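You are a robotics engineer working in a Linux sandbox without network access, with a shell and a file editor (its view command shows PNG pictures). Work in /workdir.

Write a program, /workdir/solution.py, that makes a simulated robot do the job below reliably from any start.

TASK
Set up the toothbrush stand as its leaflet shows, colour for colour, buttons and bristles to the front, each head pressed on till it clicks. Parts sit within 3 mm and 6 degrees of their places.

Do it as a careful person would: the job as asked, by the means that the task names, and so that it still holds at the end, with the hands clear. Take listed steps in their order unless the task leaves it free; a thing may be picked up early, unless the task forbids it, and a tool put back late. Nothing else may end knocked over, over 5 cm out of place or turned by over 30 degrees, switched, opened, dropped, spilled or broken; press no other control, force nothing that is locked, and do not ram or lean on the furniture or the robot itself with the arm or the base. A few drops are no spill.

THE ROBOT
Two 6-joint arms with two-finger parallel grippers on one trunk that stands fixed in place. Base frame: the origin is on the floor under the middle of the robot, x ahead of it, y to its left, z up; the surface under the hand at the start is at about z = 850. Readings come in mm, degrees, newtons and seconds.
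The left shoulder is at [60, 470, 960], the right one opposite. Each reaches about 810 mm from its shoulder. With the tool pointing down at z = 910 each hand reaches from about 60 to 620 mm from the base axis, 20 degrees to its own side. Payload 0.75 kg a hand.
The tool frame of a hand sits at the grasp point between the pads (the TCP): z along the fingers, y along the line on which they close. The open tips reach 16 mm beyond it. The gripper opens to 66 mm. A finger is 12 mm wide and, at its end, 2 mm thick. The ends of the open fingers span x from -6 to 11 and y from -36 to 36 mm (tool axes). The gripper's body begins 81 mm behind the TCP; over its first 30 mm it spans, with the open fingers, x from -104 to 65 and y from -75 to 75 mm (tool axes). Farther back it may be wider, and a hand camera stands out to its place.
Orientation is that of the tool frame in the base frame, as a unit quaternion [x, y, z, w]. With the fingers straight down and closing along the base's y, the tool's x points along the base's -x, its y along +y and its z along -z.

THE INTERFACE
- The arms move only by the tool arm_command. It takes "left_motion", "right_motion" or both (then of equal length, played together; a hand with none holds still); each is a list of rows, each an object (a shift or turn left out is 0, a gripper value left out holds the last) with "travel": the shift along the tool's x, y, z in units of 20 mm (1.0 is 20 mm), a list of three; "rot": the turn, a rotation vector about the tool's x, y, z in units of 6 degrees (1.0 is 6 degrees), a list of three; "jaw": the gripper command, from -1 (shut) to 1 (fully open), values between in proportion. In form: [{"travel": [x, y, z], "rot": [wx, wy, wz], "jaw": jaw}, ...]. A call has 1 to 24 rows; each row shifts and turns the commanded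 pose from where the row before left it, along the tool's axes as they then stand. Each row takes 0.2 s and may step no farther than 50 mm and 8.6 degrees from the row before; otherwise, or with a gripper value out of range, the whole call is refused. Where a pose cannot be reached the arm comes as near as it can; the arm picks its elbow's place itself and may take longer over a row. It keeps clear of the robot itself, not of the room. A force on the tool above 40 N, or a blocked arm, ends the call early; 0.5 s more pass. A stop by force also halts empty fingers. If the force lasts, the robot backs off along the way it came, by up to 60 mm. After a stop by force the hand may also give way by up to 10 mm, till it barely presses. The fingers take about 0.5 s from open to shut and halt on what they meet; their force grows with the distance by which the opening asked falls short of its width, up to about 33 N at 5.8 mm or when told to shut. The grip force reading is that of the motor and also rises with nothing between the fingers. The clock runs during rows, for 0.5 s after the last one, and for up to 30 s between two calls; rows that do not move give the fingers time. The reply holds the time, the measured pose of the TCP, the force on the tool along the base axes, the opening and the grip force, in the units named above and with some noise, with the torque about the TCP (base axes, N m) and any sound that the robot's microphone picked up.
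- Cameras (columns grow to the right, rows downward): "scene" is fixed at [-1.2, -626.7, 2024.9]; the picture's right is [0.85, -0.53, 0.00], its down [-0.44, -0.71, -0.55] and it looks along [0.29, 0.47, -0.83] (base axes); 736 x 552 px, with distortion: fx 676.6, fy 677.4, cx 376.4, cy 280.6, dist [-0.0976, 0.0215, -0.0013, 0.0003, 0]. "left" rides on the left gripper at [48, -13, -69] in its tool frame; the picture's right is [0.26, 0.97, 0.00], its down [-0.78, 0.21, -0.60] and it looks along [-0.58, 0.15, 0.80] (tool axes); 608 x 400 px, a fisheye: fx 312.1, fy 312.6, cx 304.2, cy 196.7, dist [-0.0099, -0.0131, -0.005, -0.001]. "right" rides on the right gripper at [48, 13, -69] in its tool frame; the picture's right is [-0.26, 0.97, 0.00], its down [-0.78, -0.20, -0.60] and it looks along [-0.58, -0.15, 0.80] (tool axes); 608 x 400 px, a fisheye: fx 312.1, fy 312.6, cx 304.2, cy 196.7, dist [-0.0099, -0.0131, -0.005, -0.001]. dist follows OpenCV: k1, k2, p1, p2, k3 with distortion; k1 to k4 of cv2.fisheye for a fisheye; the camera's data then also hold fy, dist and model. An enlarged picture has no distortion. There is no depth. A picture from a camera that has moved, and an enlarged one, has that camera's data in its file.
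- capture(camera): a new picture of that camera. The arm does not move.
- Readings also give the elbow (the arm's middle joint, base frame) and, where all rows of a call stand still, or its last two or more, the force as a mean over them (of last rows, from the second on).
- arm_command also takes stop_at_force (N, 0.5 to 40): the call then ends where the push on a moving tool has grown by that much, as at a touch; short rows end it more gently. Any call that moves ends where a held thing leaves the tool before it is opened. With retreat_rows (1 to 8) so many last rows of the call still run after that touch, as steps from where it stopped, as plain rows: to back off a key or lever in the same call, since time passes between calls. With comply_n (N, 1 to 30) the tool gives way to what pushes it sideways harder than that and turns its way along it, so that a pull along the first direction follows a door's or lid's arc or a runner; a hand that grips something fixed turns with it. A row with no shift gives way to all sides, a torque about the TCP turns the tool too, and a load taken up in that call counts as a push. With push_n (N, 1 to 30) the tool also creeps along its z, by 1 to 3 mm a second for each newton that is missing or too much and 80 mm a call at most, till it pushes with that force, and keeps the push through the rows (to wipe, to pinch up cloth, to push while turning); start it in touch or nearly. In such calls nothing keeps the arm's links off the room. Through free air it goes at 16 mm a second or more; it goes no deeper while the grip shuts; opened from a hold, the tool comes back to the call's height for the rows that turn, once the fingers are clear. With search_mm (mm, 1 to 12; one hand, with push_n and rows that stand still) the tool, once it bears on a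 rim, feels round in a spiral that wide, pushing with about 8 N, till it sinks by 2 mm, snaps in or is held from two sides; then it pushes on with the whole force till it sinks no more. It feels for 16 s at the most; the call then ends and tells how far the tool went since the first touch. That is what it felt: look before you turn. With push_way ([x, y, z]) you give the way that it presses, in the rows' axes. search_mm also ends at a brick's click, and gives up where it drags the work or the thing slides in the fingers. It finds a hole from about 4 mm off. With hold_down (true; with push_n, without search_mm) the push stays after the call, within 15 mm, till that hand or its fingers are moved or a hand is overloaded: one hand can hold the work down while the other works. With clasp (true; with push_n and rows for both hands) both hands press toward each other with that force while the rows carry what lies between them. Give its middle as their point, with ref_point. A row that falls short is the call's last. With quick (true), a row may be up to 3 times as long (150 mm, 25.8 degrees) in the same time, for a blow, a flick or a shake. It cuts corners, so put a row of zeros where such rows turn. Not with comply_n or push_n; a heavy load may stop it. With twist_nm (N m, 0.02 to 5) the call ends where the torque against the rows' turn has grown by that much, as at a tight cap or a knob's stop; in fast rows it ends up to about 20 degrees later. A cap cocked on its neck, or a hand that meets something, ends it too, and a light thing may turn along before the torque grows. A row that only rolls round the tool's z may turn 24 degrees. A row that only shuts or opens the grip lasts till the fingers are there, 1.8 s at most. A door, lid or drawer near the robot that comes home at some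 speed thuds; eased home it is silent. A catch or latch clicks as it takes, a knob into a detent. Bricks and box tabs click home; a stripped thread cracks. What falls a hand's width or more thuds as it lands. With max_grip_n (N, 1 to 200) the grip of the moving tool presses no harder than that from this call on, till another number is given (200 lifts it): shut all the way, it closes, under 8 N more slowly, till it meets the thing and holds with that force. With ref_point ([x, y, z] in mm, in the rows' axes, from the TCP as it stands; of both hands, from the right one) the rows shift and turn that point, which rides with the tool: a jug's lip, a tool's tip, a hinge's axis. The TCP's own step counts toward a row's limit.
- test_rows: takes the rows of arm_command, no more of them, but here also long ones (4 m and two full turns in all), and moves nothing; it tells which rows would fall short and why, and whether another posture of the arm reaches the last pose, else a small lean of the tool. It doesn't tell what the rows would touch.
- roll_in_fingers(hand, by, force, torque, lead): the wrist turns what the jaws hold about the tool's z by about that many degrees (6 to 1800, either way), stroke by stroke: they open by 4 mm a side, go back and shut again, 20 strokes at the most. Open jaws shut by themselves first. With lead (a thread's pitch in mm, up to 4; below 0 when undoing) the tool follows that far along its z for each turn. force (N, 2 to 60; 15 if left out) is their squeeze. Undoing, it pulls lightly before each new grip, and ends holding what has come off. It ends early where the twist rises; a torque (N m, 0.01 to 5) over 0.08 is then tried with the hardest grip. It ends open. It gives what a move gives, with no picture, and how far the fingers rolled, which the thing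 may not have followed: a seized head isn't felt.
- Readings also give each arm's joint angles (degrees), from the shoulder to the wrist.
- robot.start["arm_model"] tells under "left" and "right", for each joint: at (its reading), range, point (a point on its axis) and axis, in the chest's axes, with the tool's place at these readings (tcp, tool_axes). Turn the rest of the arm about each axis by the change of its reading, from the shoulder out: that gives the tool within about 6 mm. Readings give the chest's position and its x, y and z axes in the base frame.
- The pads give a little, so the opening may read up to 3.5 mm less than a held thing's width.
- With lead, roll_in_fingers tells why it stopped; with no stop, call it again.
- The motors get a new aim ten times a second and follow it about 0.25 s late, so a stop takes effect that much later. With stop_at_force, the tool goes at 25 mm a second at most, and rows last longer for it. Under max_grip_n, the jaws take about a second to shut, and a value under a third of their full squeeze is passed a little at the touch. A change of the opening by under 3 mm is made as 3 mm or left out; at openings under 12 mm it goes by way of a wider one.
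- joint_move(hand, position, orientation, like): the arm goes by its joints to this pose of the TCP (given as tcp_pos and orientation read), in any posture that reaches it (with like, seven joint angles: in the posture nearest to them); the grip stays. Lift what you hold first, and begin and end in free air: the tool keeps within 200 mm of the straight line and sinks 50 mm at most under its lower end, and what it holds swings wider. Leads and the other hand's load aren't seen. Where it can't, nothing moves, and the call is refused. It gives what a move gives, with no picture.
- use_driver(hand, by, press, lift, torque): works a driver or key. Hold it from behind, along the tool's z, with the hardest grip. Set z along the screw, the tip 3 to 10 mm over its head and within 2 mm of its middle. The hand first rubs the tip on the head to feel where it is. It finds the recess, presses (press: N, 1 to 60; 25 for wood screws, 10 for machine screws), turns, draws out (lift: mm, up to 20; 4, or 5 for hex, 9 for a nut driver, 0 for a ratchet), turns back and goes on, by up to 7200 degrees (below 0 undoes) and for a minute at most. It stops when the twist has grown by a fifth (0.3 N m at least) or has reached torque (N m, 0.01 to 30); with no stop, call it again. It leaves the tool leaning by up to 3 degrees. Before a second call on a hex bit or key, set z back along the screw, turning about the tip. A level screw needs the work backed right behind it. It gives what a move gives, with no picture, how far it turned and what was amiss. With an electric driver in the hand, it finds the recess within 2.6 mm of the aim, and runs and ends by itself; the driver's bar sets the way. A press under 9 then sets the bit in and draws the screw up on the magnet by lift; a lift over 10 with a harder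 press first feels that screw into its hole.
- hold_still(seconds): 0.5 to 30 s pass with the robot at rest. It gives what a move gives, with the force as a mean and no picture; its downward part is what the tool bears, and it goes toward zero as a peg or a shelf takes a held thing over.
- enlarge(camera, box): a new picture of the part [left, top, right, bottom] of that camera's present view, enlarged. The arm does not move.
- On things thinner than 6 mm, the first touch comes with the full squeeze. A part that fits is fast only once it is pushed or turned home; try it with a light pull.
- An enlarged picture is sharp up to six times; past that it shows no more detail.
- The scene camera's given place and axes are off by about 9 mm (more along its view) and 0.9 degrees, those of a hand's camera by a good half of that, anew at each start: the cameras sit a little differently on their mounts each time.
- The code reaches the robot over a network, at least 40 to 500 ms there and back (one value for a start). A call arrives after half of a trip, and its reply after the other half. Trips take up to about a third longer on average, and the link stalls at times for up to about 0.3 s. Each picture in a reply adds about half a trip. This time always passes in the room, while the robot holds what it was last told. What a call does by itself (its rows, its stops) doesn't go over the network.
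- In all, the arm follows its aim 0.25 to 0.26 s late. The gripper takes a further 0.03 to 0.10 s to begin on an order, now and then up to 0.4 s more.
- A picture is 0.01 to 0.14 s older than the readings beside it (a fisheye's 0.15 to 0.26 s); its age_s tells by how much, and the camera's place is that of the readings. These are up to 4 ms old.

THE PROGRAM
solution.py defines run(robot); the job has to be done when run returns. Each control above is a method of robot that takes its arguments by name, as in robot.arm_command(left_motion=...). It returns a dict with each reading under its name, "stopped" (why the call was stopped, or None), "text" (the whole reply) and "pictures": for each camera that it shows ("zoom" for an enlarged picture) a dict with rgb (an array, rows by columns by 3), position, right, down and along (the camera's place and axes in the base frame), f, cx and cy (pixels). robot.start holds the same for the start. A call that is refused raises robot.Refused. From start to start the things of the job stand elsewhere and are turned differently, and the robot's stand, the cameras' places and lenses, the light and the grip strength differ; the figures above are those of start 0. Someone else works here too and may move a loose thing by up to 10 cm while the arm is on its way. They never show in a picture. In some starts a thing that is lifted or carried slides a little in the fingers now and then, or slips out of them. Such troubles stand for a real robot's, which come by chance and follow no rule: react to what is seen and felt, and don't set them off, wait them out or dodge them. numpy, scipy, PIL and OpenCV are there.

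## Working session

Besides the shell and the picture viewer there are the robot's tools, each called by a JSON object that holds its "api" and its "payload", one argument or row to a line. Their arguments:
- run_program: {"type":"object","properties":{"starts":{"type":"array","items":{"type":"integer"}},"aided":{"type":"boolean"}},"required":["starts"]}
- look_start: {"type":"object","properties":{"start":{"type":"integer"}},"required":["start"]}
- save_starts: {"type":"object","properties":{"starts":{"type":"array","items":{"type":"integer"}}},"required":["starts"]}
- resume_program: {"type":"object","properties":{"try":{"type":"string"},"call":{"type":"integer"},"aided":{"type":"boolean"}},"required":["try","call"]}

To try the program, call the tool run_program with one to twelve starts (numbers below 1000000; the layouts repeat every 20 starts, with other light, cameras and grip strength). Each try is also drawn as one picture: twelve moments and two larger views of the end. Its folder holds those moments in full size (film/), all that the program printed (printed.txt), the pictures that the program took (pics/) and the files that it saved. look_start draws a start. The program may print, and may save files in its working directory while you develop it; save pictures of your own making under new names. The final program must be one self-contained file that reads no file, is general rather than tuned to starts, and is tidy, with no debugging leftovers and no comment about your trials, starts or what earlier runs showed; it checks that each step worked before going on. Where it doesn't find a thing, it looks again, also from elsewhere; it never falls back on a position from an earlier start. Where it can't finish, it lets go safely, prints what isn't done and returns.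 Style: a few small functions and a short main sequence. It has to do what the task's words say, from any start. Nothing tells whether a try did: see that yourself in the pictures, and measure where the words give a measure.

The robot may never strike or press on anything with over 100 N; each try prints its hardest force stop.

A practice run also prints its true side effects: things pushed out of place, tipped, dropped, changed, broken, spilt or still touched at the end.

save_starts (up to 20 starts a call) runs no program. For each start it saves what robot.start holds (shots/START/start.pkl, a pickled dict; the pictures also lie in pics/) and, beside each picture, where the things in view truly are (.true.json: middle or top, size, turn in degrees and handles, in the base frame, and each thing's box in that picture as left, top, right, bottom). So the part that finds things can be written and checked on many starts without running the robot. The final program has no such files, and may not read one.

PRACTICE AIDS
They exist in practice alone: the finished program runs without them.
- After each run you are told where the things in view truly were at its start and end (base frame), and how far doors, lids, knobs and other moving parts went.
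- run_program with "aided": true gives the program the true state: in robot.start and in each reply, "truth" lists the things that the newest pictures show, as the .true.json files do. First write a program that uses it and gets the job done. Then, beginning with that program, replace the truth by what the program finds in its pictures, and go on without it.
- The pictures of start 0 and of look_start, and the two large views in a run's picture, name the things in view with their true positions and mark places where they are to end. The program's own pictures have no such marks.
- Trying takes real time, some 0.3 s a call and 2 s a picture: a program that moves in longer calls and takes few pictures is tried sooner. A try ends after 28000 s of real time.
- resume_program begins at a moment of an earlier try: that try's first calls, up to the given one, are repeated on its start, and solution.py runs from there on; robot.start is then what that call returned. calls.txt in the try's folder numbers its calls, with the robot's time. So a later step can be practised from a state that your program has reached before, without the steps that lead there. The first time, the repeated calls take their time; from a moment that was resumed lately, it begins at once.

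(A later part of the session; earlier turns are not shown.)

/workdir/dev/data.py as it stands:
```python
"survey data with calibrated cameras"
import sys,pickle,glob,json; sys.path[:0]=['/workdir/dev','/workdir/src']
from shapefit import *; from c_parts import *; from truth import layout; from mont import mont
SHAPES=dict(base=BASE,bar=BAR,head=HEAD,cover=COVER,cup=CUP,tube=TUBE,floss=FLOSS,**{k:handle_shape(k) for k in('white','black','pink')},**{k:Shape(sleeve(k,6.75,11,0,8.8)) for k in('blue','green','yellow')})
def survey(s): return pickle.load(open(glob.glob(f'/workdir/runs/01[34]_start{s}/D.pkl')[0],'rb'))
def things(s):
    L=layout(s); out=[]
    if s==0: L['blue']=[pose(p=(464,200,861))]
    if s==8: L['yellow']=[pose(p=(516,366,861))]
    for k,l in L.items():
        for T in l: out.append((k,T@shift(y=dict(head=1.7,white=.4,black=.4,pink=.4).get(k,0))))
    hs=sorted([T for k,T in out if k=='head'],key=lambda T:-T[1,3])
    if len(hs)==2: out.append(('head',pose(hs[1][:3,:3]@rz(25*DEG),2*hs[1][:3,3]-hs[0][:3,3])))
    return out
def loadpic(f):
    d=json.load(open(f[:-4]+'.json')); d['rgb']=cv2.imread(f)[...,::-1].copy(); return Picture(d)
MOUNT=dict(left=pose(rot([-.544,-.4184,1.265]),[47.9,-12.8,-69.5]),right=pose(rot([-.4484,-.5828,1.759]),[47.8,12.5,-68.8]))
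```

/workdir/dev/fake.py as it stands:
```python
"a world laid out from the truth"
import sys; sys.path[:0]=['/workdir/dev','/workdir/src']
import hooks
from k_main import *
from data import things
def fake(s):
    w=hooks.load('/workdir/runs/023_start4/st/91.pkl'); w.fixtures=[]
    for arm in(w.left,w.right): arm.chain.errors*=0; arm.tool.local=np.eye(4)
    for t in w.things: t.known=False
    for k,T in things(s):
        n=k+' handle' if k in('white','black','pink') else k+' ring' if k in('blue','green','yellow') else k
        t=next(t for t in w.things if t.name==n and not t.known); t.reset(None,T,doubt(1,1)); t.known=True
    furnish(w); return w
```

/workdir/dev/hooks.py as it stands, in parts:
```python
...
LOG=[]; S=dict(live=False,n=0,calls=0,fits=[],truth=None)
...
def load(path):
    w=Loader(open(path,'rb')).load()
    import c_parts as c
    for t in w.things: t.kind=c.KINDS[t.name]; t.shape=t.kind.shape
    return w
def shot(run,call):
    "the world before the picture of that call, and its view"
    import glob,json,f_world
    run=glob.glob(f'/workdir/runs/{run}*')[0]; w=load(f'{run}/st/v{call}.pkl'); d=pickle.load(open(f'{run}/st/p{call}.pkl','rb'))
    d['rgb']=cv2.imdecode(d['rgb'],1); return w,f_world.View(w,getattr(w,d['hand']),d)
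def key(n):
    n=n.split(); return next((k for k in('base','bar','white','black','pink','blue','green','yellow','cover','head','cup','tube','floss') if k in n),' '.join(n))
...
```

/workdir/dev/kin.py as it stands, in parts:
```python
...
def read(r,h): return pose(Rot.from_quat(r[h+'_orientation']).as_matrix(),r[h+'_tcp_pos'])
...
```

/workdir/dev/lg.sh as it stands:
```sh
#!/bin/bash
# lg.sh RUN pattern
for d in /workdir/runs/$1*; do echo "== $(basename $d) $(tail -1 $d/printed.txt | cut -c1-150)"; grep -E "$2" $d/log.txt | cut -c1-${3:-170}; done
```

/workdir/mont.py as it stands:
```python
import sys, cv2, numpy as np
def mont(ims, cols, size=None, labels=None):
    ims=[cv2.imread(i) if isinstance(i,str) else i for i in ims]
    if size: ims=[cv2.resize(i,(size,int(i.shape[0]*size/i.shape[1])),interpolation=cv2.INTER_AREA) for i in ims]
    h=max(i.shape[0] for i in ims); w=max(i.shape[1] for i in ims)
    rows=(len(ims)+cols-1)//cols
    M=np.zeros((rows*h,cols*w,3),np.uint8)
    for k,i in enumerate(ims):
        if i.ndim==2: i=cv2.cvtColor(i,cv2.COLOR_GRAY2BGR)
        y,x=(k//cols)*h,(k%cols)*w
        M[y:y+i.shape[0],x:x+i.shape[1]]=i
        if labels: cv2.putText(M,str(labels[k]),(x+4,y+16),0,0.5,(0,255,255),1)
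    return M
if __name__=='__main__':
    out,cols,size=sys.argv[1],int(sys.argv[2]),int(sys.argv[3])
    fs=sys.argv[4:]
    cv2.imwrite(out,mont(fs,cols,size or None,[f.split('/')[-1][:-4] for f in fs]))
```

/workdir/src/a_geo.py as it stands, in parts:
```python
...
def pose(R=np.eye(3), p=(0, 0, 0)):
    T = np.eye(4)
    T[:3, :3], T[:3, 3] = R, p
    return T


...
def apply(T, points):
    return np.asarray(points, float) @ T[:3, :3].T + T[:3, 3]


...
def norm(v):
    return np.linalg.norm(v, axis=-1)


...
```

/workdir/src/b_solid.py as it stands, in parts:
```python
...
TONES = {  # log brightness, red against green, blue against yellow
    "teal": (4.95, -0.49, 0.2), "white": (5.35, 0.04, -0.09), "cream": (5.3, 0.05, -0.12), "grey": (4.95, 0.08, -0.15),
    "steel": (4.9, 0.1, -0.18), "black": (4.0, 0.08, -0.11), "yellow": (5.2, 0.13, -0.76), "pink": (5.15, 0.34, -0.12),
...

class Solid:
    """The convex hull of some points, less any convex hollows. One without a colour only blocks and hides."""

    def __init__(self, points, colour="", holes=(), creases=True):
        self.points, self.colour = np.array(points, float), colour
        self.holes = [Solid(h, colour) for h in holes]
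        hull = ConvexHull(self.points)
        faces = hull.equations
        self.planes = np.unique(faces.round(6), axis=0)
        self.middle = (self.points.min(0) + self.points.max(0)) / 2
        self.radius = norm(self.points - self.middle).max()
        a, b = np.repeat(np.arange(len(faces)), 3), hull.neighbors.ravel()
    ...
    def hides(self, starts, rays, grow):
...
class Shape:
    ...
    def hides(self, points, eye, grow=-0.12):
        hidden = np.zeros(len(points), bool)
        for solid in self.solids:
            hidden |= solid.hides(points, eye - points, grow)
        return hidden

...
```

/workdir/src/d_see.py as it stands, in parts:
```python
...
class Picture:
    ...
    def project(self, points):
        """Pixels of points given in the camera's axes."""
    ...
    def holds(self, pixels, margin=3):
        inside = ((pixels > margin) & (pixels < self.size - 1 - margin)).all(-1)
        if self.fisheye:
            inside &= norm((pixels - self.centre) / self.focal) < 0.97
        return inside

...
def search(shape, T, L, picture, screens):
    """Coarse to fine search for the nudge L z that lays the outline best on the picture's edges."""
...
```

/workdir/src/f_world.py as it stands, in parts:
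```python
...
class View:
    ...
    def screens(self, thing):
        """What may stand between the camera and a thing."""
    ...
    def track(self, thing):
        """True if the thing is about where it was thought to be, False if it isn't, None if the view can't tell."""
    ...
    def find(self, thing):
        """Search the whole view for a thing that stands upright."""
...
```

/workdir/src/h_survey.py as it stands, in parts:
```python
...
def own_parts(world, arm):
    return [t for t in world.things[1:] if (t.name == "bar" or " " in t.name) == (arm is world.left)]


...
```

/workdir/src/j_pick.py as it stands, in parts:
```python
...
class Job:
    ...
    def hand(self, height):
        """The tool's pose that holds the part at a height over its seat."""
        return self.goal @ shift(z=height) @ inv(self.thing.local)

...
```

{"api": "run_program", "payload": {
  "starts": [22,24,27,30,31,35,36,39],
  "aided": true
}}

```text
start 22: the program ran to its end; ended at 427 s after 195 calls; force stops 0; side effects: none; picture: runs/040_start22/film.png
truly, at the start (base frame, mm): toothbrush stand base middle [453.0, 39.0, 869.0], turned -6.0 degrees; brush holder bar middle [410.0, 382.0, 864.0], turned -85.0 degrees; white toothbrush handle middle [485.0, 378.0, 937.0], turned -60.0 degrees; blue ring middle [566.0, 316.0, 865.0], turned -85.0 degrees; bristle cover middle [580.0, -297.0, 867.0], turned 93.0 degrees; black toothbrush handle middle [490.0, 310.0, 937.0], turned -115.0 degrees; yellow ring middle [555.0, 452.0, 865.0], turned -85.0 degrees; bristle cover middle [464.0, -151.0, 867.0], turned 105.0 degrees; pink toothbrush handle middle [479.0, 446.0, 937.0], turned -75.0 degrees; green ring middle [561.0, 384.0, 865.0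], turned -85.0 degrees; bristle cover middle [451.0, -313.0, 867.0], turned -64.0 degrees; rinse cup middle [532.0, -103.0, 895.0], turned -30.0 degrees; mint toothpaste tube middle [506.0, -204.0, 917.0], turned -158.0 degrees; purple floss box middle [520.0, -262.0, 879.0], turned -102.0 degrees; sonic brush head middle [414.0, -118.0, 893.0], turned -104.0 degrees; sonic brush head middle [420.0, -178.0, 893.0], turned -69.0 degrees
truly, at the end (base frame, mm): toothbrush stand base middle [405.0, 82.0, 869.0], turned -81.0 degrees; brush holder bar middle [410.0, 382.0, 864.0], turned -85.0 degrees; white toothbrush handle middle [485.0, 378.0, 937.0], turned -60.0 degrees; blue ring middle [566.0, 316.0, 865.0], turned -85.0 degrees; bristle cover middle [580.0, -297.0, 867.0], turned 93.0 degrees; black toothbrush handle middle [490.0, 310.0, 937.0], turned -115.0 degrees; yellow ring middle [555.0, 452.0, 865.0], turned -85.0 degrees; bristle cover middle [464.0, -151.0, 867.0], turned 105.0 degrees; pink toothbrush handle middle [479.0, 446.0, 937.0], turned -75.0 degrees; green ring middle [561.0, 384.0, 865.0], turned -85.0 degrees; bristle cover middle [451.0, -313.0, 867.0], turned -64.0 degrees; rinse cup middle [532.0, -103.0, 895.0], turned -30.0 degrees; mint toothpaste tube middle [506.0, -204.0, 917.0], turned -158.0 degrees; purple floss box middle [520.0, -262.0, 879.0], turned -102.0 degrees; sonic brush head middle [414.0, -118.0, 893.0], turned -104.0 degrees; sonic brush head middle [420.0, -178.0, 893.0], turned -69.0 degrees
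FAIL Stuck("the bar can't be put in its place")

start 24: the program ran to its end; ended at 108 s after 44 calls; force stops 0; side effects: none; picture: runs/040_start24/film.png
truly, at the start (base frame, mm): toothbrush stand base middle [444.0, -2.0, 869.0], turned 111.0 degrees; brush holder bar middle [360.0, 281.0, 864.0], turned -89.0 degrees; white toothbrush handle middle [434.0, 272.0, 937.0], turned -64.0 degrees; blue ring middle [512.0, 206.0, 865.0], turned -89.0 degrees; bristle cover middle [397.0, -410.0, 867.0], turned -27.0 degrees; black toothbrush handle middle [436.0, 204.0, 937.0], turned -119.0 degrees; yellow ring middle [509.0, 342.0, 865.0], turned -89.0 degrees; bristle cover middle [545.0, -213.0, 867.0], turned -149.0 degrees; pink toothbrush handle middle [433.0, 340.0, 937.0], turned -79.0 degrees; green ring middle [510.0, 274.0, 865.0], turned -89.0 degrees; bristle cover middle [457.0, -405.0, 867.0], turned -172.0 degrees; rinse cup middle [453.0, -223.0, 895.0], turned -54.0 degrees; mint toothpaste tube middle [568.0, -333.0, 917.0], turned -144.0 degrees; purple floss box middle [496.0, -361.0, 879.0], turned 26.0 degrees; sonic brush head middle [373.0, -231.0, 893.0], turned -107.0 degrees; sonic brush head middle [376.0, -292.0, 893.0], turned -72.0 degrees
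truly, at the end (base frame, mm): toothbrush stand base middle [444.0, -2.0, 869.0], turned 111.0 degrees; brush holder bar middle [360.0, 281.0, 864.0], turned -89.0 degrees; white toothbrush handle middle [434.0, 272.0, 937.0], turned -64.0 degrees; blue ring middle [512.0, 206.0, 865.0], turned -89.0 degrees; bristle cover middle [397.0, -410.0, 867.0], turned -27.0 degrees; black toothbrush handle middle [436.0, 204.0, 937.0], turned -119.0 degrees; yellow ring middle [509.0, 342.0, 865.0], turned -89.0 degrees; bristle cover middle [545.0, -213.0, 867.0], turned -149.0 degrees; pink toothbrush handle middle [433.0, 340.0, 937.0], turned -79.0 degrees; green ring middle [510.0, 274.0, 865.0], turned -89.0 degrees; bristle cover middle [457.0, -405.0, 867.0], turned -172.0 degrees; rinse cup middle [453.0, -223.0, 895.0], turned -54.0 degrees; mint toothpaste tube middle [568.0, -333.0, 917.0], turned -144.0 degrees; purple floss box middle [496.0, -361.0, 879.0], turned 26.0 degrees; sonic brush head middle [373.0, -231.0, 893.0], turned -107.0 degrees; sonic brush head middle [376.0, -292.0, 893.0], turned -72.0 degrees
FAIL Stuck('not all handles and heads are to be seen')

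start 27: the program ran to its end; ended at 488 s after 248 calls; force stops 0; side effects: none; picture: runs/040_start27/film.png
truly, at the start (base frame, mm): toothbrush stand base middle [496.0, -10.0, 869.0], turned -143.0 degrees; brush holder bar middle [415.0, 268.0, 864.0], turned -94.0 degrees; white toothbrush handle middle [489.0, 254.0, 937.0], turned -69.0 degrees; blue ring middle [560.0, 181.0, 865.0], turned -94.0 degrees; bristle cover middle [471.0, -373.0, 867.0], turned -75.0 degrees; black toothbrush handle middle [484.0, 186.0, 937.0], turned -124.0 degrees; yellow ring middle [569.0, 316.0, 865.0], turned -94.0 degrees; bristle cover middle [408.0, -376.0, 867.0], turned 51.0 degrees; pink toothbrush handle middle [493.0, 321.0, 937.0], turned -84.0 degrees; green ring middle [565.0, 249.0, 865.0], turned -94.0 degrees; bristle cover middle [498.0, -280.0, 867.0], turned -41.0 degrees; rinse cup middle [584.0, -221.0, 895.0], turned -137.0 degrees; mint toothpaste tube middle [567.0, -314.0, 917.0], turned -95.0 degrees; purple floss box middle [472.0, -197.0, 879.0], turned -164.0 degrees; sonic brush head middle [420.0, -207.0, 893.0], turned -115.0 degrees; sonic brush head middle [414.0, -267.0, 893.0], turned -80.0 degrees
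truly, at the end (base frame, mm): toothbrush stand base middle [409.0, -10.0, 869.0], turned -88.0 degrees; brush holder bar middle [437.0, -9.0, 881.0], turned -88.0 degrees; white toothbrush handle middle [435.0, 56.0, 954.0], turned -88.0 degrees; blue ring middle [560.0, 181.0, 865.0], turned -94.0 degrees; bristle cover middle [471.0, -373.0, 867.0], turned -75.0 degrees; black toothbrush handle middle [484.0, 186.0, 937.0], turned -124.0 degrees; yellow ring middle [569.0, 316.0, 865.0], turned -94.0 degrees; bristle cover middle [408.0, -376.0, 867.0], turned 51.0 degrees; pink toothbrush handle middle [439.0, -74.0, 954.0], turned -87.0 degrees; green ring middle [564.0, 249.0, 865.0], turned -94.0 degrees; bristle cover middle [498.0, -280.0, 867.0], turned -41.0 degrees; rinse cup middle [584.0, -221.0, 895.0], turned -137.0 degrees; mint toothpaste tube middle [567.0, -314.0, 917.0], turned -95.0 degrees; purple floss box middle [472.0, -197.0, 879.0], turned -164.0 degrees; sonic brush head middle [420.0, -207.0, 893.0], turned -115.0 degrees; sonic brush head middle [414.0, -267.0, 893.0], turned -80.0 degrees
FAIL Stuck("the black handle isn't clearly to be seen")

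start 30: the program ran to its end; ended at 112 s after 42 calls; force stops 0; side effects: none; picture: runs/040_start30/film.png
truly, at the start (base frame, mm): toothbrush stand base middle [523.0, 18.0, 869.0], turned 92.0 degrees; brush holder bar middle [381.0, 32.0, 859.0], turned 72.0 degrees; white toothbrush handle middle [442.0, 270.0, 937.0], turned -65.0 degrees; blue ring middle [518.0, 202.0, 865.0], turned -90.0 degrees; bristle cover middle [462.0, -247.0, 867.0], turned 179.0 degrees; black toothbrush handle middle [442.0, 202.0, 937.0], turned -120.0 degrees; yellow ring middle [518.0, 338.0, 865.0], turned -90.0 degrees; bristle cover middle [408.0, -292.0, 867.0], turned 164.0 degrees; pink toothbrush handle middle [442.0, 338.0, 937.0], turned -80.0 degrees; green ring middle [518.0, 270.0, 865.0], turned -90.0 degrees; bristle cover middle [354.0, -413.0, 867.0], turned 71.0 degrees; rinse cup middle [523.0, -244.0, 895.0], turned -99.0 degrees; mint toothpaste tube middle [472.0, -332.0, 917.0], turned -14.0 degrees; purple floss box middle [417.0, -331.0, 879.0], turned 167.0 degrees; sonic brush head middle [371.0, -210.0, 893.0], turned -119.0 degrees; sonic brush head middle [361.0, -271.0, 893.0], turned -84.0 degrees
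truly, at the end (base frame, mm): toothbrush stand base middle [523.0, 18.0, 869.0], turned 92.0 degrees; brush holder bar middle [381.0, 32.0, 859.0], turned 72.0 degrees; white toothbrush handle middle [442.0, 270.0, 937.0], turned -65.0 degrees; blue ring middle [518.0, 202.0, 865.0], turned -90.0 degrees; bristle cover middle [462.0, -247.0, 867.0], turned 179.0 degrees; black toothbrush handle middle [442.0, 202.0, 937.0], turned -120.0 degrees; yellow ring middle [518.0, 338.0, 865.0], turned -90.0 degrees; bristle cover middle [408.0, -292.0, 867.0], turned 164.0 degrees; pink toothbrush handle middle [442.0, 338.0, 937.0], turned -80.0 degrees; green ring middle [518.0, 270.0, 865.0], turned -90.0 degrees; bristle cover middle [354.0, -413.0, 867.0], turned 71.0 degrees; rinse cup middle [523.0, -244.0, 895.0], turned -99.0 degrees; mint toothpaste tube middle [472.0, -332.0, 917.0], turned -14.0 degrees; purple floss box middle [417.0, -331.0, 879.0], turned 167.0 degrees; sonic brush head middle [371.0, -210.0, 893.0], turned -119.0 degrees; sonic brush head middle [361.0, -271.0, 893.0], turned -84.0 degrees
FAIL Stuck('not all handles and heads are to be seen')

start 31: the program ran to its end; ended at 127 s after 53 calls; force stops 0; side effects: none; picture: runs/040_start31/film.png
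truly, at the start (base frame, mm): toothbrush stand base middle [466.0, 63.0, 869.0], turned -93.0 degrees; brush holder bar middle [320.0, 119.0, 859.0], turned 101.0 degrees; white toothbrush handle middle [394.0, 376.0, 937.0], turned -65.0 degrees; blue ring middle [470.0, 308.0, 865.0], turned -90.0 degrees; bristle cover middle [405.0, -301.0, 867.0], turned 135.0 degrees; black toothbrush handle middle [394.0, 308.0, 937.0], turned -120.0 degrees; yellow ring middle [470.0, 444.0, 865.0], turned -90.0 degrees; bristle cover middle [522.0, -308.0, 867.0], turned 139.0 degrees; pink toothbrush handle middle [394.0, 444.0, 937.0], turned -80.0 degrees; green ring middle [470.0, 376.0, 865.0], turned -90.0 degrees; bristle cover middle [501.0, -190.0, 867.0], turned -116.0 degrees; rinse cup middle [432.0, -128.0, 895.0], turned -19.0 degrees; mint toothpaste tube middle [332.0, -331.0, 917.0], turned -174.0 degrees; purple floss box middle [454.0, -219.0, 879.0], turned 75.0 degrees; sonic brush head middle [323.0, -137.0, 893.0], turned -106.0 degrees; sonic brush head middle [327.0, -198.0, 893.0], turned -71.0 degrees
truly, at the end (base frame, mm): toothbrush stand base middle [466.0, 63.0, 869.0], turned -93.0 degrees; brush holder bar middle [320.0, 119.0, 859.0], turned 101.0 degrees; white toothbrush handle middle [394.0, 376.0, 937.0], turned -65.0 degrees; blue ring middle [470.0, 308.0, 865.0], turned -90.0 degrees; bristle cover middle [405.0, -301.0, 867.0], turned 135.0 degrees; black toothbrush handle middle [394.0, 308.0, 937.0], turned -120.0 degrees; yellow ring middle [470.0, 444.0, 865.0], turned -90.0 degrees; bristle cover middle [522.0, -308.0, 867.0], turned 139.0 degrees; pink toothbrush handle middle [394.0, 444.0, 937.0], turned -80.0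 degrees; green ring middle [470.0, 376.0, 865.0], turned -90.0 degrees; bristle cover middle [501.0, -190.0, 867.0], turned -116.0 degrees; rinse cup middle [432.0, -128.0, 895.0], turned -19.0 degrees; mint toothpaste tube middle [332.0, -331.0, 917.0], turned -174.0 degrees; purple floss box middle [454.0, -219.0, 879.0], turned 75.0 degrees; sonic brush head middle [323.0, -137.0, 893.0], turned -106.0 degrees; sonic brush head middle [327.0, -198.0, 893.0], turned -71.0 degrees
FAIL Stuck('not all handles and heads are to be seen')

start 35: the program ran to its end; ended at 98 s after 43 calls; force stops 0; side effects: none; picture: runs/040_start35/film.png
truly, at the start (base frame, mm): toothbrush stand base middle [422.0, -93.0, 869.0], turned -59.0 degrees; brush holder bar middle [316.0, 196.0, 864.0], turned -93.0 degrees; white toothbrush handle middle [389.0, 183.0, 937.0], turned -68.0 degrees; blue ring middle [462.0, 111.0, 865.0], turned -93.0 degrees; bristle cover middle [403.0, -308.0, 867.0], turned 41.0 degrees; black toothbrush handle middle [386.0, 115.0, 937.0], turned -123.0 degrees; yellow ring middle [469.0, 247.0, 865.0], turned -93.0 degrees; bristle cover middle [357.0, -341.0, 867.0], turned 150.0 degrees; pink toothbrush handle middle [393.0, 251.0, 937.0], turned -83.0 degrees; green ring middle [465.0, 179.0, 865.0], turned -93.0 degrees; bristle cover middle [407.0, -376.0, 867.0], turned 85.0 degrees; rinse cup middle [472.0, -330.0, 895.0], turned -90.0 degrees; mint toothpaste tube middle [397.0, -510.0, 917.0], turned 140.0 degrees; purple floss box middle [488.0, -515.0, 879.0], turned 87.0 degrees; sonic brush head middle [316.0, -321.0, 893.0], turned -110.0 degrees; sonic brush head middle [316.0, -382.0, 893.0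], turned -75.0 degrees
truly, at the end (base frame, mm): toothbrush stand base middle [422.0, -93.0, 869.0], turned -59.0 degrees; brush holder bar middle [316.0, 196.0, 864.0], turned -93.0 degrees; white toothbrush handle middle [389.0, 183.0, 937.0], turned -68.0 degrees; blue ring middle [462.0, 111.0, 865.0], turned -93.0 degrees; bristle cover middle [403.0, -308.0, 867.0], turned 41.0 degrees; black toothbrush handle middle [386.0, 115.0, 937.0], turned -123.0 degrees; yellow ring middle [469.0, 247.0, 865.0], turned -93.0 degrees; bristle cover middle [357.0, -341.0, 867.0], turned 150.0 degrees; pink toothbrush handle middle [393.0, 251.0, 937.0], turned -83.0 degrees; green ring middle [465.0, 179.0, 865.0], turned -93.0 degrees; bristle cover middle [407.0, -376.0, 867.0], turned 85.0 degrees; rinse cup middle [472.0, -330.0, 895.0], turned -90.0 degrees; mint toothpaste tube middle [397.0, -510.0, 917.0], turned 140.0 degrees; purple floss box middle [488.0, -515.0, 879.0], turned 87.0 degrees; sonic brush head middle [316.0, -321.0, 893.0], turned -110.0 degrees; sonic brush head middle [316.0, -382.0, 893.0], turned -75.0 degrees
FAIL Stuck('not all handles and heads are to be seen')

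start 36: the program ran to its end; ended at 351 s after 180 calls; force stops 0; side effects: teeth handle pink is still touched; teeth handle pink does not stay where it was left; picture: runs/040_start36/film.png
truly, at the start (base frame, mm): toothbrush stand base middle [384.0, -4.0, 869.0], turned 16.0 degrees; brush holder bar middle [318.0, 328.0, 864.0], turned -82.0 degrees; white toothbrush handle middle [393.0, 302.0, 937.0], turned -61.0 degrees; blue ring middle [473.0, 240.0, 865.0], turned -86.0 degrees; bristle cover middle [404.0, -204.0, 867.0], turned -131.0 degrees; black toothbrush handle middle [397.0, 234.0, 937.0], turned -116.0 degrees; yellow ring middle [464.0, 375.0, 865.0], turned -86.0 degrees; bristle cover middle [310.0, -359.0, 867.0], turned 61.0 degrees; pink toothbrush handle middle [388.0, 370.0, 937.0], turned -76.0 degrees; green ring middle [468.0, 307.0, 865.0], turned -86.0 degrees; bristle cover middle [472.0, -156.0, 867.0], turned -153.0 degrees; rinse cup middle [402.0, -148.0, 895.0], turned 80.0 degrees; mint toothpaste tube middle [495.0, -229.0, 917.0], turned -104.0 degrees; sonic brush head middle [315.0, -158.0, 893.0], turned -113.0 degrees; sonic brush head middle [312.0, -219.0, 893.0], turned -78.0 degrees; sonic brush head middle [310.0, -279.0, 893.0], turned -53.0 degrees
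truly, at the end (base frame, mm): toothbrush stand base middle [313.0, 37.0, 869.0], turned -83.0 degrees; brush holder bar middle [341.0, 41.0, 881.0], turned -83.0 degrees; white toothbrush handle middle [393.0, 302.0, 937.0], turned -61.0 degrees; blue ring middle [473.0, 240.0, 865.0], turned -86.0 degrees; bristle cover middle [404.0, -204.0, 867.0], turned -131.0 degrees; black toothbrush handle middle [397.0, 234.0, 937.0], turned -116.0 degrees; yellow ring middle [463.0, 375.0, 865.0], turned -86.0 degrees; bristle cover middle [310.0, -359.0, 867.0], turned 61.0 degrees; pink toothbrush handle middle [350.0, -27.0, 995.0], turned -83.0 degrees; green ring middle [468.0, 307.0, 865.0], turned -86.0 degrees; bristle cover middle [472.0, -156.0, 867.0], turned -153.0 degrees; rinse cup middle [402.0, -148.0, 895.0], turned 80.0 degrees; mint toothpaste tube middle [495.0, -229.0, 917.0], turned -104.0 degrees; purple floss box middle [408.0, -339.0, 879.0], turned 91.0 degrees; sonic brush head middle [315.0, -158.0, 893.0], turned -113.0 degrees; sonic brush head middle [312.0, -219.0, 893.0], turned -78.0 degrees
FAIL Stuck('the right arm has no clear way')

start 39: the program ran to its end; ended at 92 s after 41 calls; force stops 0; side effects: none; picture: runs/040_start39/film.png
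truly, at the start (base frame, mm): toothbrush stand base middle [443.0, 54.0, 869.0], turned 81.0 degrees; brush holder bar middle [361.0, 336.0, 864.0], turned -89.0 degrees; white toothbrush handle middle [435.0, 328.0, 937.0], turned -64.0 degrees; blue ring middle [513.0, 262.0, 865.0], turned -89.0 degrees; bristle cover middle [406.0, -243.0, 867.0], turned 88.0 degrees; black toothbrush handle middle [437.0, 260.0, 937.0], turned -119.0 degrees; yellow ring middle [510.0, 398.0, 865.0], turned -89.0 degrees; bristle cover middle [495.0, -359.0, 867.0], turned 81.0 degrees; pink toothbrush handle middle [434.0, 396.0, 937.0], turned -79.0 degrees; green ring middle [511.0, 330.0, 865.0], turned -89.0 degrees; bristle cover middle [378.0, -339.0, 867.0], turned 10.0 degrees; rinse cup middle [522.0, -180.0, 895.0], turned -90.0 degrees; mint toothpaste tube middle [438.0, -362.0, 917.0], turned -7.0 degrees; purple floss box middle [546.0, -352.0, 879.0], turned 24.0 degrees; sonic brush head middle [366.0, -171.0, 893.0], turned -110.0 degrees; sonic brush head middle [366.0, -232.0, 893.0], turned -75.0 degrees
truly, at the end (base frame, mm): toothbrush stand base middle [443.0, 54.0, 869.0], turned 81.0 degrees; brush holder bar middle [361.0, 336.0, 864.0], turned -89.0 degrees; white toothbrush handle middle [435.0, 328.0, 937.0], turned -64.0 degrees; blue ring middle [513.0, 262.0, 865.0], turned -89.0 degrees; bristle cover middle [406.0, -243.0, 867.0], turned 88.0 degrees; black toothbrush handle middle [437.0, 260.0, 937.0], turned -119.0 degrees; yellow ring middle [510.0, 398.0, 865.0], turned -89.0 degrees; bristle cover middle [495.0, -359.0, 867.0], turned 81.0 degrees; pink toothbrush handle middle [434.0, 396.0, 937.0], turned -79.0 degrees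; green ring middle [511.0, 330.0, 865.0], turned -89.0 degrees; bristle cover middle [378.0, -339.0, 867.0], turned 10.0 degrees; rinse cup middle [522.0, -180.0, 895.0], turned -90.0 degrees; mint toothpaste tube middle [438.0, -362.0, 917.0], turned -7.0 degrees; purple floss box middle [546.0, -352.0, 879.0], turned 24.0 degrees; sonic brush head middle [366.0, -171.0, 893.0], turned -110.0 degrees; sonic brush head middle [366.0, -232.0, 893.0], turned -75.0 degrees
FAIL Stuck('not all handles and heads are to be seen')
```

```bash
cd /workdir; dev/lg.sh 040 "unknown"; grep -vE "  go|view|spy" runs/040_start22/log.txt | cut -c1-150 | head -30; grep -E "view" runs/040_start22/log.txt | tail -3 | cut -c1-200;  grep -E "view|turn|MOVED" runs/040_start27/log.txt | tail -12 | cut -c1-200
```

```text
== 040_start22 FAIL Stuck("the bar can't be put in its place")
[31] unknown []
== 040_start24 FAIL Stuck('not all handles and heads are to be seen')
[44] unknown ['head', 'head']
== 040_start27 FAIL Stuck("the black handle isn't clearly to be seen")
[29] unknown []
== 040_start30 FAIL Stuck('not all handles and heads are to be seen')
[42] unknown ['cup', 'head']
== 040_start31 FAIL Stuck('not all handles and heads are to be seen')
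[53] unknown ['bar', 'head']
== 040_start35 FAIL Stuck('not all handles and heads are to be seen')
[43] unknown ['head']
== 040_start36 FAIL Stuck('the right arm has no clear way')
[35] unknown []
== 040_start39 FAIL Stuck('not all handles and heads are to be seen')
[41] unknown ['black handle']
[31] unknown []
[31] MARK surveyed cpu 7
[31] stroke left 0 25 12 12
[42] grip 39.4
[48] base [456.8  82.9 850. ] -7.031962101830162
[48] stroke left 0 25 21 21
[56] grip 25.8
[57] !! arm_command stopped in row 19 (left hand): the held thing left the tool; the commanded pose is now the measured one
[58] rest [ 0.6 -0.8  0.5]
[63] base [456.2  80.6 849.9] -33.596280740954505
[63] stroke left 0 25 20 20
[73] grip 25.8
[74] !! arm_command stopped in row 19 (left hand): the held thing left the tool; the commanded pose is now the measured one
[75] rest [ 0.6 -0.8 -0.1]
[80] base [455.6  82.7 849.8] -60.655124709487936
[80] stroke left 0 25 13 13
[88] grip 25.8
[95] base [454.   87.2 849.8] -82.13231613544603
[95] stroke left 0 25 11 11
[103] grip 39.4
[109] base [409.6  76.4 850.2] -81.17667658169097
[109] MARK faced cpu 11
[111] MOVED bar False [438.7 390.9 854. ]
[116] MOVED bar False [419.9 409.7 854. ]
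[121] MOVED bar False [419.9 359.4 854. ]
[126] plan bar left 1.9 (((0, 13, 25, 90), (1, 13, 25, 90)), 0)
[130] LOST the bar has moved
[134] plan bar left 2.1 (((0, 13, 25, 90), (1, 13, 25, 90)), 0)
[137] LOST the bar has moved
[141] MOVED bar False [438.7 384.6 854. ]
[186] view 71 l bar .89/.25/s.9/z2 whitH .51/.80/s.4/z0 blacH .10/.28/s.1/z1 pinkH .64/.77/s.7/z2 yellR .52/.20/s.4/z0 greeR .52/.29/s.2/z0
[190] view 72 l bar .77/.39/s1.0/z1 whitH .61/.84/s1.0/z2 blacH .72/.61/s.2/z1 pinkH .60/.83/s1.0/z1 blueR .52/.68/s.8/z0 greeR .83/.61/s.3/z0
[193] view 73 l bar .84/.27/s.9/z1 whitH .49/.79/s.4/z1 blacH .58/.26/s.1/z1 pinkH .65/.79/s.7/z1 yellR .40/.18/s.4/z0 greeR .74/.17/s.2/z0
[235] view 72 l bar .98/.42/s.1/z1 whitH .85/.94/s.8/z1 blacH .67/.57/s.9/z2 blueR .87/.09/s.2/z0 yellR .92/.30/s1.0/z0 greeR .82/.81/s1.0/z1
[236] view 73 l blacH .66/.38/s1.0/z2 blueR .79/.52/s.2/z0 greeR .91/.81/s1.0/z4
[236] turn black handle 330.0 9.372181500029013 4.483216158265587
[238] view 74 l base .80/.84/s.6/z1 bar .93/.60/s.5/z2 whitH .94/.93/s.5/z1 blacH .83/.46/s.9/z2 pinkH .90/.84/s.2/z0 blueR .84/.53/s1.0/z0 yellR .93/.64/s1.0/z2 greeR .87/.79/s1.0/z1
[239] view 75 l base .97/.68/s.1/z2 bar .93/.74/s.1/z2 whitH .99/.94/s.1/z3 blacH .74/.32/s1.0/z2 blueR .93/.53/s1.0/z3 greeR .91/.81/s.4/z2
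[239] turn black handle 330.0 12.437846442846952 2.924647132012595
[242] view 76 l blacH .80/.36/s1.0/z2 whitH .76/.88/s.2/z1 blacH .58/.49/s.9/z2 blueR .82/.69/s1.0/z1 yellR .53/.23/s1.0/z1 greeR .80/.39/s.7/z0
[242] MOVED black handle True [482.2 195.5 851.5]
[245] view 77 l ?blacH .79/.50/s.9/z3 ?blacH .32/.47/s1.0/z3 ?blacH .35/.46/s1.0/z2 ?blacH .44/.59/s1.0/z9 base .80/.74/s.8/z1 bar .90/.65/s.4/z1 whitH .92/.98/s.2/z0 blacH .79/.55/s.9/z6 blueR .79/.4
[245] MOVED black handle True [479.  185.  851.5]
[248] view 78 l ?blacH .17/.59/s.9/z1 ?blacH .81/.49/s.9/z2 ?blacH .14/.07/s.3/z1 whitH .99/.61/s.0/z0 blacH .49/.50/s1.0/z5 blueR .89/.43/s1.0/z2 greeR .97/.39/s.4/z0
[248] MOVED black handle True [481.7 199.6 851.1]
```

```bash
cd /workdir; export OMP_NUM_THREADS=1 OPENBLAS_NUM_THREADS=1
cat > tmp/c3.py <<'E'
import sys; sys.path[:0]=['/workdir/dev']
from fake import *
import glob,os,pickle
rows=[]
for run in sorted(glob.glob('runs/040*')+glob.glob('runs/039*')):
    calls=sorted(int(os.path.basename(f)[1:-4]) for f in glob.glob(run+'/st/v*.pkl'))
    for c in calls[::1 if len(calls)<100 else 3]:
        w,v=hooks.shot(os.path.basename(run),c); p=v.picture
        for t in sorted(w.things,key=lambda t:-t.shape.radius):
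            if not t.known or norm(t.middle-v.pose[:3,3])>450: continue
            if not p.holds(p.project(apply(inv(v.pose),t.middle))): continue
            f,J=v.fit(t)
            if f.edges<.68 or f.share<.5: continue
            P,N,Tn=t.shape.paint; P,N=P[:40],N[:40]; eye=inv(f.T)[:3,3]
            ok=(((eye-P)*N).sum(1)/norm(eye-P)>.35)&~t.shape.hides(P,eye); U=p.project(apply(f.T,P)); ok&=p.holds(U)
            for sh,S,g in v.screens(t): ok&=~sh.hides(apply(inv(S)@f.T,P),inv(S)[:3,3],1)
            if ok.sum()<4: continue
            u=U[ok].round().astype(int); x=p.smooth[u[:,1],u[:,0]]
            rows.append((run[-2:],v.arm.hand[0],c,t.shape.solids[0].colour,x,f.colour,np.median(p.tones[::4,::4].reshape(-1,3),0)))
pickle.dump(rows,open('tmp/tones.pkl','wb'))
E
time python tmp/c3.py; cat > tmp/c4.py <<'E'
import sys; sys.path[:0]=['/workdir/dev']
from fake import *
import pickle
np.set_printoptions(precision=2)
R=pickle.load(open('tmp/tones.pkl','rb'))
for k in sorted({r[:2] for r in R}):
    o=[]
    for col in ('cream','white','teal','black','pink','orange','slate','yellow'):
        x=[np.median(r[4],0)-TONES[col] for r in R if r[:2]==k and r[3]==col]
        if x: o.append('%s %3.0f%4.0f%4.0f(%2.0f)'%(col[:2],*100*np.median(x,0),100*np.std(x,0)[0]))
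    print(*k,' | '.join(o))
E
python tmp/c4.py
```

```text
22 l cr  15  -0   4( 4) | wh -34   7  -8( 7) | te   2  11  -6( 7) | pi -21   5  -5( 8) | or  -3   2  -2( 0) | sl -15   7  -3(10) | ye -27   7   0( 7)
22 r cr -10  -1   4( 5) | wh -32   3  -3( 5) | sl -13   6  -4( 7)
24 l cr  28  -2   7( 3) | wh   3   2   1( 0) | bl  30  10 -10( 0) | pi   7  -2  -0( 0) | or   3   1   1( 0)
24 r cr  26  -6  10( 7) | wh   9  -4   6( 0) | or   1  -3   4( 1) | sl  27   4  -1(10)
27 l cr  25  -0   1(13) | wh  -7   5  -8(13) | te  15  10  -8(17) | bl  -4  11 -13( 8) | pi -10   9  -8(12) | or   5   3  -5( 3) | sl -16  12  -6( 2) | ye  20  -5  20(15)
27 r cr   5  -0  -0( 9) | wh -15   3  -5( 7) | te  -6   1  -1( 7) | bl  -6   6  -9( 5) | pi -20   7  -6( 8) | or  -2  -1  -2( 2) | sl  -9   9 -10(11)
30 l cr   9   1  -2( 3) | sl  -9   5  -5( 0) | ye   7  -0   4( 0)
30 r cr   7  -2   2(12) | sl   2   4  -4( 9)
31 l cr  14  -1  -0( 3) | wh -12   3  -8( 4) | bl   7   9 -20(11) | pi -14   7 -11( 3) | or  15  -6  -4( 0) | ye  14  -3   2( 3)
31 r cr   3   2  -5( 2) | or -18   5  -6( 2) | sl -12   9 -13( 9)
35 l cr   5  -5   5( 1) | wh -39   1  -2( 3) | pi -35   1  -3(10) | sl -26  12 -10(10) | ye -12  -1  10( 0)
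35 r cr   4   1   0( 5) | wh -23   7  -6(11) | sl  12   6  -4( 9)
36 l cr  12  -5   4(10) | wh -27   2  -5( 9) | te  -5   1  -3(20) | bl -13   6  -9( 9) | pi -25   5  -8(13) | or  -4  -5   3( 4) | sl -21   3  -7( 6) | ye -22   1 -10(27)
36 r cr   8  -1   2(10) | wh -19   4  -5( 7) | te   6   6  -4( 3) | or -15   3  -6( 0) | sl -13   9  -8( 8)
39 l cr  13  -0   2( 6) | wh -12   6  -7( 3) | ye   2  -1   0( 1)
39 r cr  -0   4  -6( 6) | wh -15   9 -10( 0) | or -20   7  -5(16) | sl  -2   4  -5( 3)
t4 l wh -16   5  -6(11) | bl   2   2   1( 0) | or  -6   3  -5( 4) | sl  -7   1   1(11) | ye -10   4  -9(26)
t4 r cr -12   3  -4( 3) | wh -34   6  -9(30) | te -37   6  -4( 0) | pi -25   8  -9( 1) | or  -6   0  -0( 0) | sl -11   4  -3(10) | ye -25  10 -27(11)
real	0m36.389s
user	0m35.441s
sys	0m0.478s
```

```bash
cd /workdir; export OMP_NUM_THREADS=1 OPENBLAS_NUM_THREADS=1
cat > tmp/c5.py <<'E'
import sys; sys.path[:0]=['/workdir/dev']
from fake import *
import pickle
np.set_printoptions(precision=2)
R=pickle.load(open('tmp/tones.pkl','rb'))
cam={k:np.median([np.median(r[4],0)-TONES['cream'] for r in R if r[:2]==k and r[3]=='cream' and r[2]<60] or [np.zeros(3)],0) for k in {r[:2] for r in R}}
m=np.mean(list(cam.values()),0)
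for wb in(0,.8):
    print('wb',wb); res=[]
    for col in sorted({r[3] for r in R}):
        x=np.vstack([r[4][:8]-wb*(cam[r[:2]]-m) for r in R if r[3]==col]); med=np.median(x,0); d=x-med; d=d[(np.abs(d)<(.7,.3,.35)).all(1)]
        ev,V=np.linalg.eigh(np.cov(d.T)); v=V[:,2]/V[0,2]
        print(col.ljust(7),len(x),med,'was',np.array(TONES[col]),'sd',d.std(0),'axis',v,np.sqrt(ev))
im=np.full((700,1400,3),128,np.uint8)
for r in R:
    for a in r[4][:5]:
        lv=np.exp(np.linalg.solve(np.array([[0.3, 0.9, -0.45], [0.5, -0.9, -0.45], [0.2, 0, 0.9]]).T,a))-30; col=tuple(int(q) for q in lv[::-1].clip(0,255))
        cv2.circle(im,(int(400+a[1]*450),int(250-a[2]*380)),1,col,-1); cv2.circle(im,(int(1150+a[2]*380),int(350-(a[0]-4.7)*350)),1,col,-1)
cv2.imwrite('tmp/m.png',im)
E
python tmp/c5.py
```

```text
wb 0
black   234 [ 3.97  0.16 -0.23] was [ 4.    0.08 -0.11] sd [0.23 0.06 0.09] axis [ 1.    0.13 -0.26] [0.02 0.09 0.24]
blue    497 [ 4.36 -0.23  0.48] was [ 4.69 -0.26  0.49] sd [0.29 0.11 0.12] axis [ 1.    0.07 -0.15] [0.02 0.16 0.29]
cream   917 [ 5.4   0.05 -0.1 ] was [ 5.3   0.05 -0.12] sd [0.17 0.03 0.04] axis [ 1.   -0.09  0.16] [0.01 0.04 0.18]
green   429 [ 4.39 -0.38 -0.38] was [ 4.85 -0.4  -0.3 ] sd [0.29 0.11 0.06] axis [1.   0.07 0.1 ] [0.06 0.11 0.29]
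mint    93 [ 4.27 -0.46 -0.07] was [ 4.7 -0.6  0. ] sd [0.23 0.15 0.07] axis [ 1.    0.36 -0.07] [0.03 0.14 0.24]
orange  252 [ 4.84  0.39 -0.97] was [ 4.88  0.39 -0.96] sd [0.15 0.05 0.06] axis [ 1.   -0.2   0.08] [0.02 0.07 0.16]
pink    242 [ 4.92  0.4  -0.2 ] was [ 5.15  0.34 -0.12] sd [0.23 0.07 0.07] axis [ 1.   -0.05  0.18] [0.05 0.08 0.23]
purple  259 [4.55 0.33 0.26] was [4.8 0.3 0.3] sd [0.29 0.05 0.09] axis [ 1.   -0.11  0.03] [0.03 0.09 0.29]
slate   1000 [ 4.75 -0.18  0.12] was [ 4.9  -0.25  0.18] sd [0.18 0.11 0.11] axis [ 1.   -0.27  0.33] [0.02 0.15 0.19]
teal    376 [ 4.55 -0.45  0.15] was [ 4.95 -0.49  0.2 ] sd [0.33 0.07 0.04] axis [ 1.   -0.01  0.03] [0.02 0.08 0.33]
white   865 [ 5.12  0.09 -0.16] was [ 5.35  0.04 -0.09] sd [0.21 0.04 0.04] axis [ 1.   -0.1   0.13] [0.01 0.05 0.21]
yellow  301 [ 4.82  0.24 -0.99] was [ 5.2   0.13 -0.76] sd [0.28 0.07 0.15] axis [ 1.   -0.23  0.35] [0.03 0.13 0.3 ]
wb 0.8
black   234 [ 3.9   0.18 -0.23] was [ 4.    0.08 -0.11] sd [0.23 0.06 0.09] axis [ 1.    0.12 -0.26] [0.02 0.09 0.23]
blue    497 [ 4.31 -0.23  0.48] was [ 4.69 -0.26  0.49] sd [0.3  0.11 0.12] axis [ 1.    0.03 -0.09] [0.02 0.16 0.3 ]
cream   917 [ 5.39  0.04 -0.1 ] was [ 5.3   0.05 -0.12] sd [0.16 0.02 0.03] axis [ 1.   -0.1   0.17] [0.01 0.02 0.16]
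green   429 [ 4.31 -0.38 -0.39] was [ 4.85 -0.4  -0.3 ] sd [0.3  0.11 0.07] axis [1.   0.05 0.1 ] [0.05 0.12 0.3 ]
mint    93 [ 4.25 -0.45 -0.09] was [ 4.7 -0.6  0. ] sd [0.19 0.13 0.06] axis [ 1.    0.24 -0.02] [0.02 0.14 0.19]
orange  252 [ 4.8   0.4  -0.98] was [ 4.88  0.39 -0.96] sd [0.15 0.04 0.06] axis [ 1.   -0.18  0.04] [0.02 0.06 0.15]
pink    242 [ 4.89  0.41 -0.21] was [ 5.15  0.34 -0.12] sd [0.22 0.07 0.07] axis [ 1.   -0.07  0.23] [0.04 0.07 0.22]
purple  259 [4.56 0.33 0.27] was [4.8 0.3 0.3] sd [0.28 0.05 0.08] axis [ 1.   -0.12 -0.03] [0.02 0.08 0.28]
slate   1000 [ 4.77 -0.18  0.12] was [ 4.9  -0.25  0.18] sd [0.17 0.11 0.11] axis [ 1.   -0.36  0.39] [0.02 0.14 0.18]
teal    376 [ 4.45 -0.45  0.15] was [ 4.95 -0.49  0.2 ] sd [0.33 0.06 0.04] axis [ 1.   -0.    0.04] [0.01 0.07 0.33]
white   865 [ 5.11  0.09 -0.16] was [ 5.35  0.04 -0.09] sd [0.2  0.03 0.04] axis [ 1.   -0.1   0.15] [0.01 0.03 0.2 ]
yellow  301 [ 4.8   0.25 -0.99] was [ 5.2   0.13 -0.76] sd [0.3  0.07 0.15] axis [ 1.   -0.22  0.33] [0.03 0.13 0.32]
```

```bash
cd /workdir; export OMP_NUM_THREADS=1 OPENBLAS_NUM_THREADS=1
python - <<'E'
import re
s=open('src/b_solid.py').read()
a,b=s.index('    "teal": (4.95'),s.index('\n\n\nclass Solid')
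s=s[:a]+'''    "teal": (4.72, -0.46, 0.17), "white": (5.22, 0.07, -0.13), "cream": (5.35, 0.05, -0.11), "grey": (4.95, 0.08, -0.15),
    "steel": (4.9, 0.1, -0.18), "black": (3.98, 0.13, -0.18), "yellow": (4.98, 0.19, -0.89), "pink": (5.0, 0.38, -0.17),
    "green": (4.58, -0.39, -0.35), "blue": (4.5, -0.24, 0.48), "slate": (4.8, -0.21, 0.14), "orange": (4.85, 0.39, -0.97),
    "mint": (4.45, -0.52, -0.04), "purple": (4.62, 0.32, 0.27), "button": (4.7, 0.04, -0.06), "bristle": (4.9, -0.28, 0.3)}'''+s[b:]
open('src/b_solid.py','w').write(s)
E
cat > tmp/s1.py <<'E'
import sys; sys.path[:0]=['/workdir/dev']
from fake import *
import glob,os,re,time
tot={}
for run in sorted(sum([glob.glob('runs/'+a) for a in sys.argv[1].split(',')],[])):
    s=int(run.split('start')[1]); L=things(s%20); log=open(run+'/log.txt').read(); end=int(re.search(r'\[(\d+)\] unknown',log)[1])
    calls=sorted(c for c in(int(os.path.basename(f)[1:-4]) for f in glob.glob(run+'/st/v*.pkl')) if c<=end); out=[]; state={}
    for c in calls:
        w,v=hooks.shot(os.path.basename(run),c)
        if not w.base.known: continue
        v.track(w.base)
        for t in w.things[1:]: t.known=False
        o=''
        mine=own_parts(w,v.arm); hooks.LOG.clear()
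        for t in mine:
            if v.find(t):
                k=hooks.key(t.name); d=min(norm(T[:2,3]-t.pose[:2,3]) for n,T in L if n==k)
                o+=k[0].upper() if k in('head','cup','bar') else k[0]
                if d>22: o+='!'; tot['false']=tot.get('false',0)+1
                else: tot[k]=tot.get(k,0)+1
        out.append(f'{c}:{o}')
    print(s,*out,flush=True)
print(tot)
E
time python tmp/s1.py "040_start2*" > tmp/a.txt & python tmp/s1.py "040_start3[059]" > tmp/b.txt; wait; cat tmp/a.txt tmp/b.txt; python mont.py tmp/m.png 3 560 runs/040_start24/ov/0{07,09,11}.jpg runs/040_start35/ov/0{07,09,11}.jpg
```

```text
22 5: 7:CtfHcH 9:tHc 11:tfHcHcc 13:CtfHcc 16:b 18: 20: 22:B 24:Bwpg 26:Bwbp 28:Bwp 30:bg
24 5:c! 7:Cc 9: 11:fcc 13:fcc 15:fccc 17:c 20:fccc 22:Ccc 24:fcc 26:c 29:wb 31: 33:b 35:Bwb 37:Bbb 39:bpbg 41:Bbp 43:bg
27 5: 7:Ctf 9:fHHH 11:CtfHcc 13:tfccc 15:CfcHcHc 18:Bwbpb 20: 22:bb 24:B 26:wpb 28:wbpbg
{'cup': 7, 'tube': 7, 'floss': 13, 'head': 12, 'cover': 32, 'black': 11, 'bar': 9, 'white': 8, 'pink': 8, 'green': 5, 'blue': 8, 'false': 1}
30 5: 7: 9:Cc 11:c 13: 15:tfcc 17:c 20:tc 22:c 24:fcc 26: 29:Bwb 31: 33:b 35:wb 37:wbyg 39:bg 41:Bwbpg
35 5:c! 8:Cc 10:ccc 12:tfccc 14:Ctfccc 16:Hccc 18: 21:fccc 23:fcc 25:Hccc 27:f 30:wpbg 32: 34:bb 36:bb 38:wbpg 40:wpy 42:Bwpb
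39 5: 7:C 9:CHcH 11:CtfHcHcc 13:Cfccc 15:CtfHccHc 18:b 20: 22:b 24:w 26:Bp 28:Bwbpb 30:Bwbp 32:byg 34:pbg 36:Bwy 38:pg 40:byg
{'cup': 8, 'cover': 40, 'tube': 6, 'floss': 10, 'bar': 7, 'white': 12, 'black': 10, 'blue': 11, 'yellow': 5, 'green': 9, 'pink': 10, 'false': 1, 'head': 8}
real	0m59.228s
user	0m56.363s
sys	0m0.361s
```

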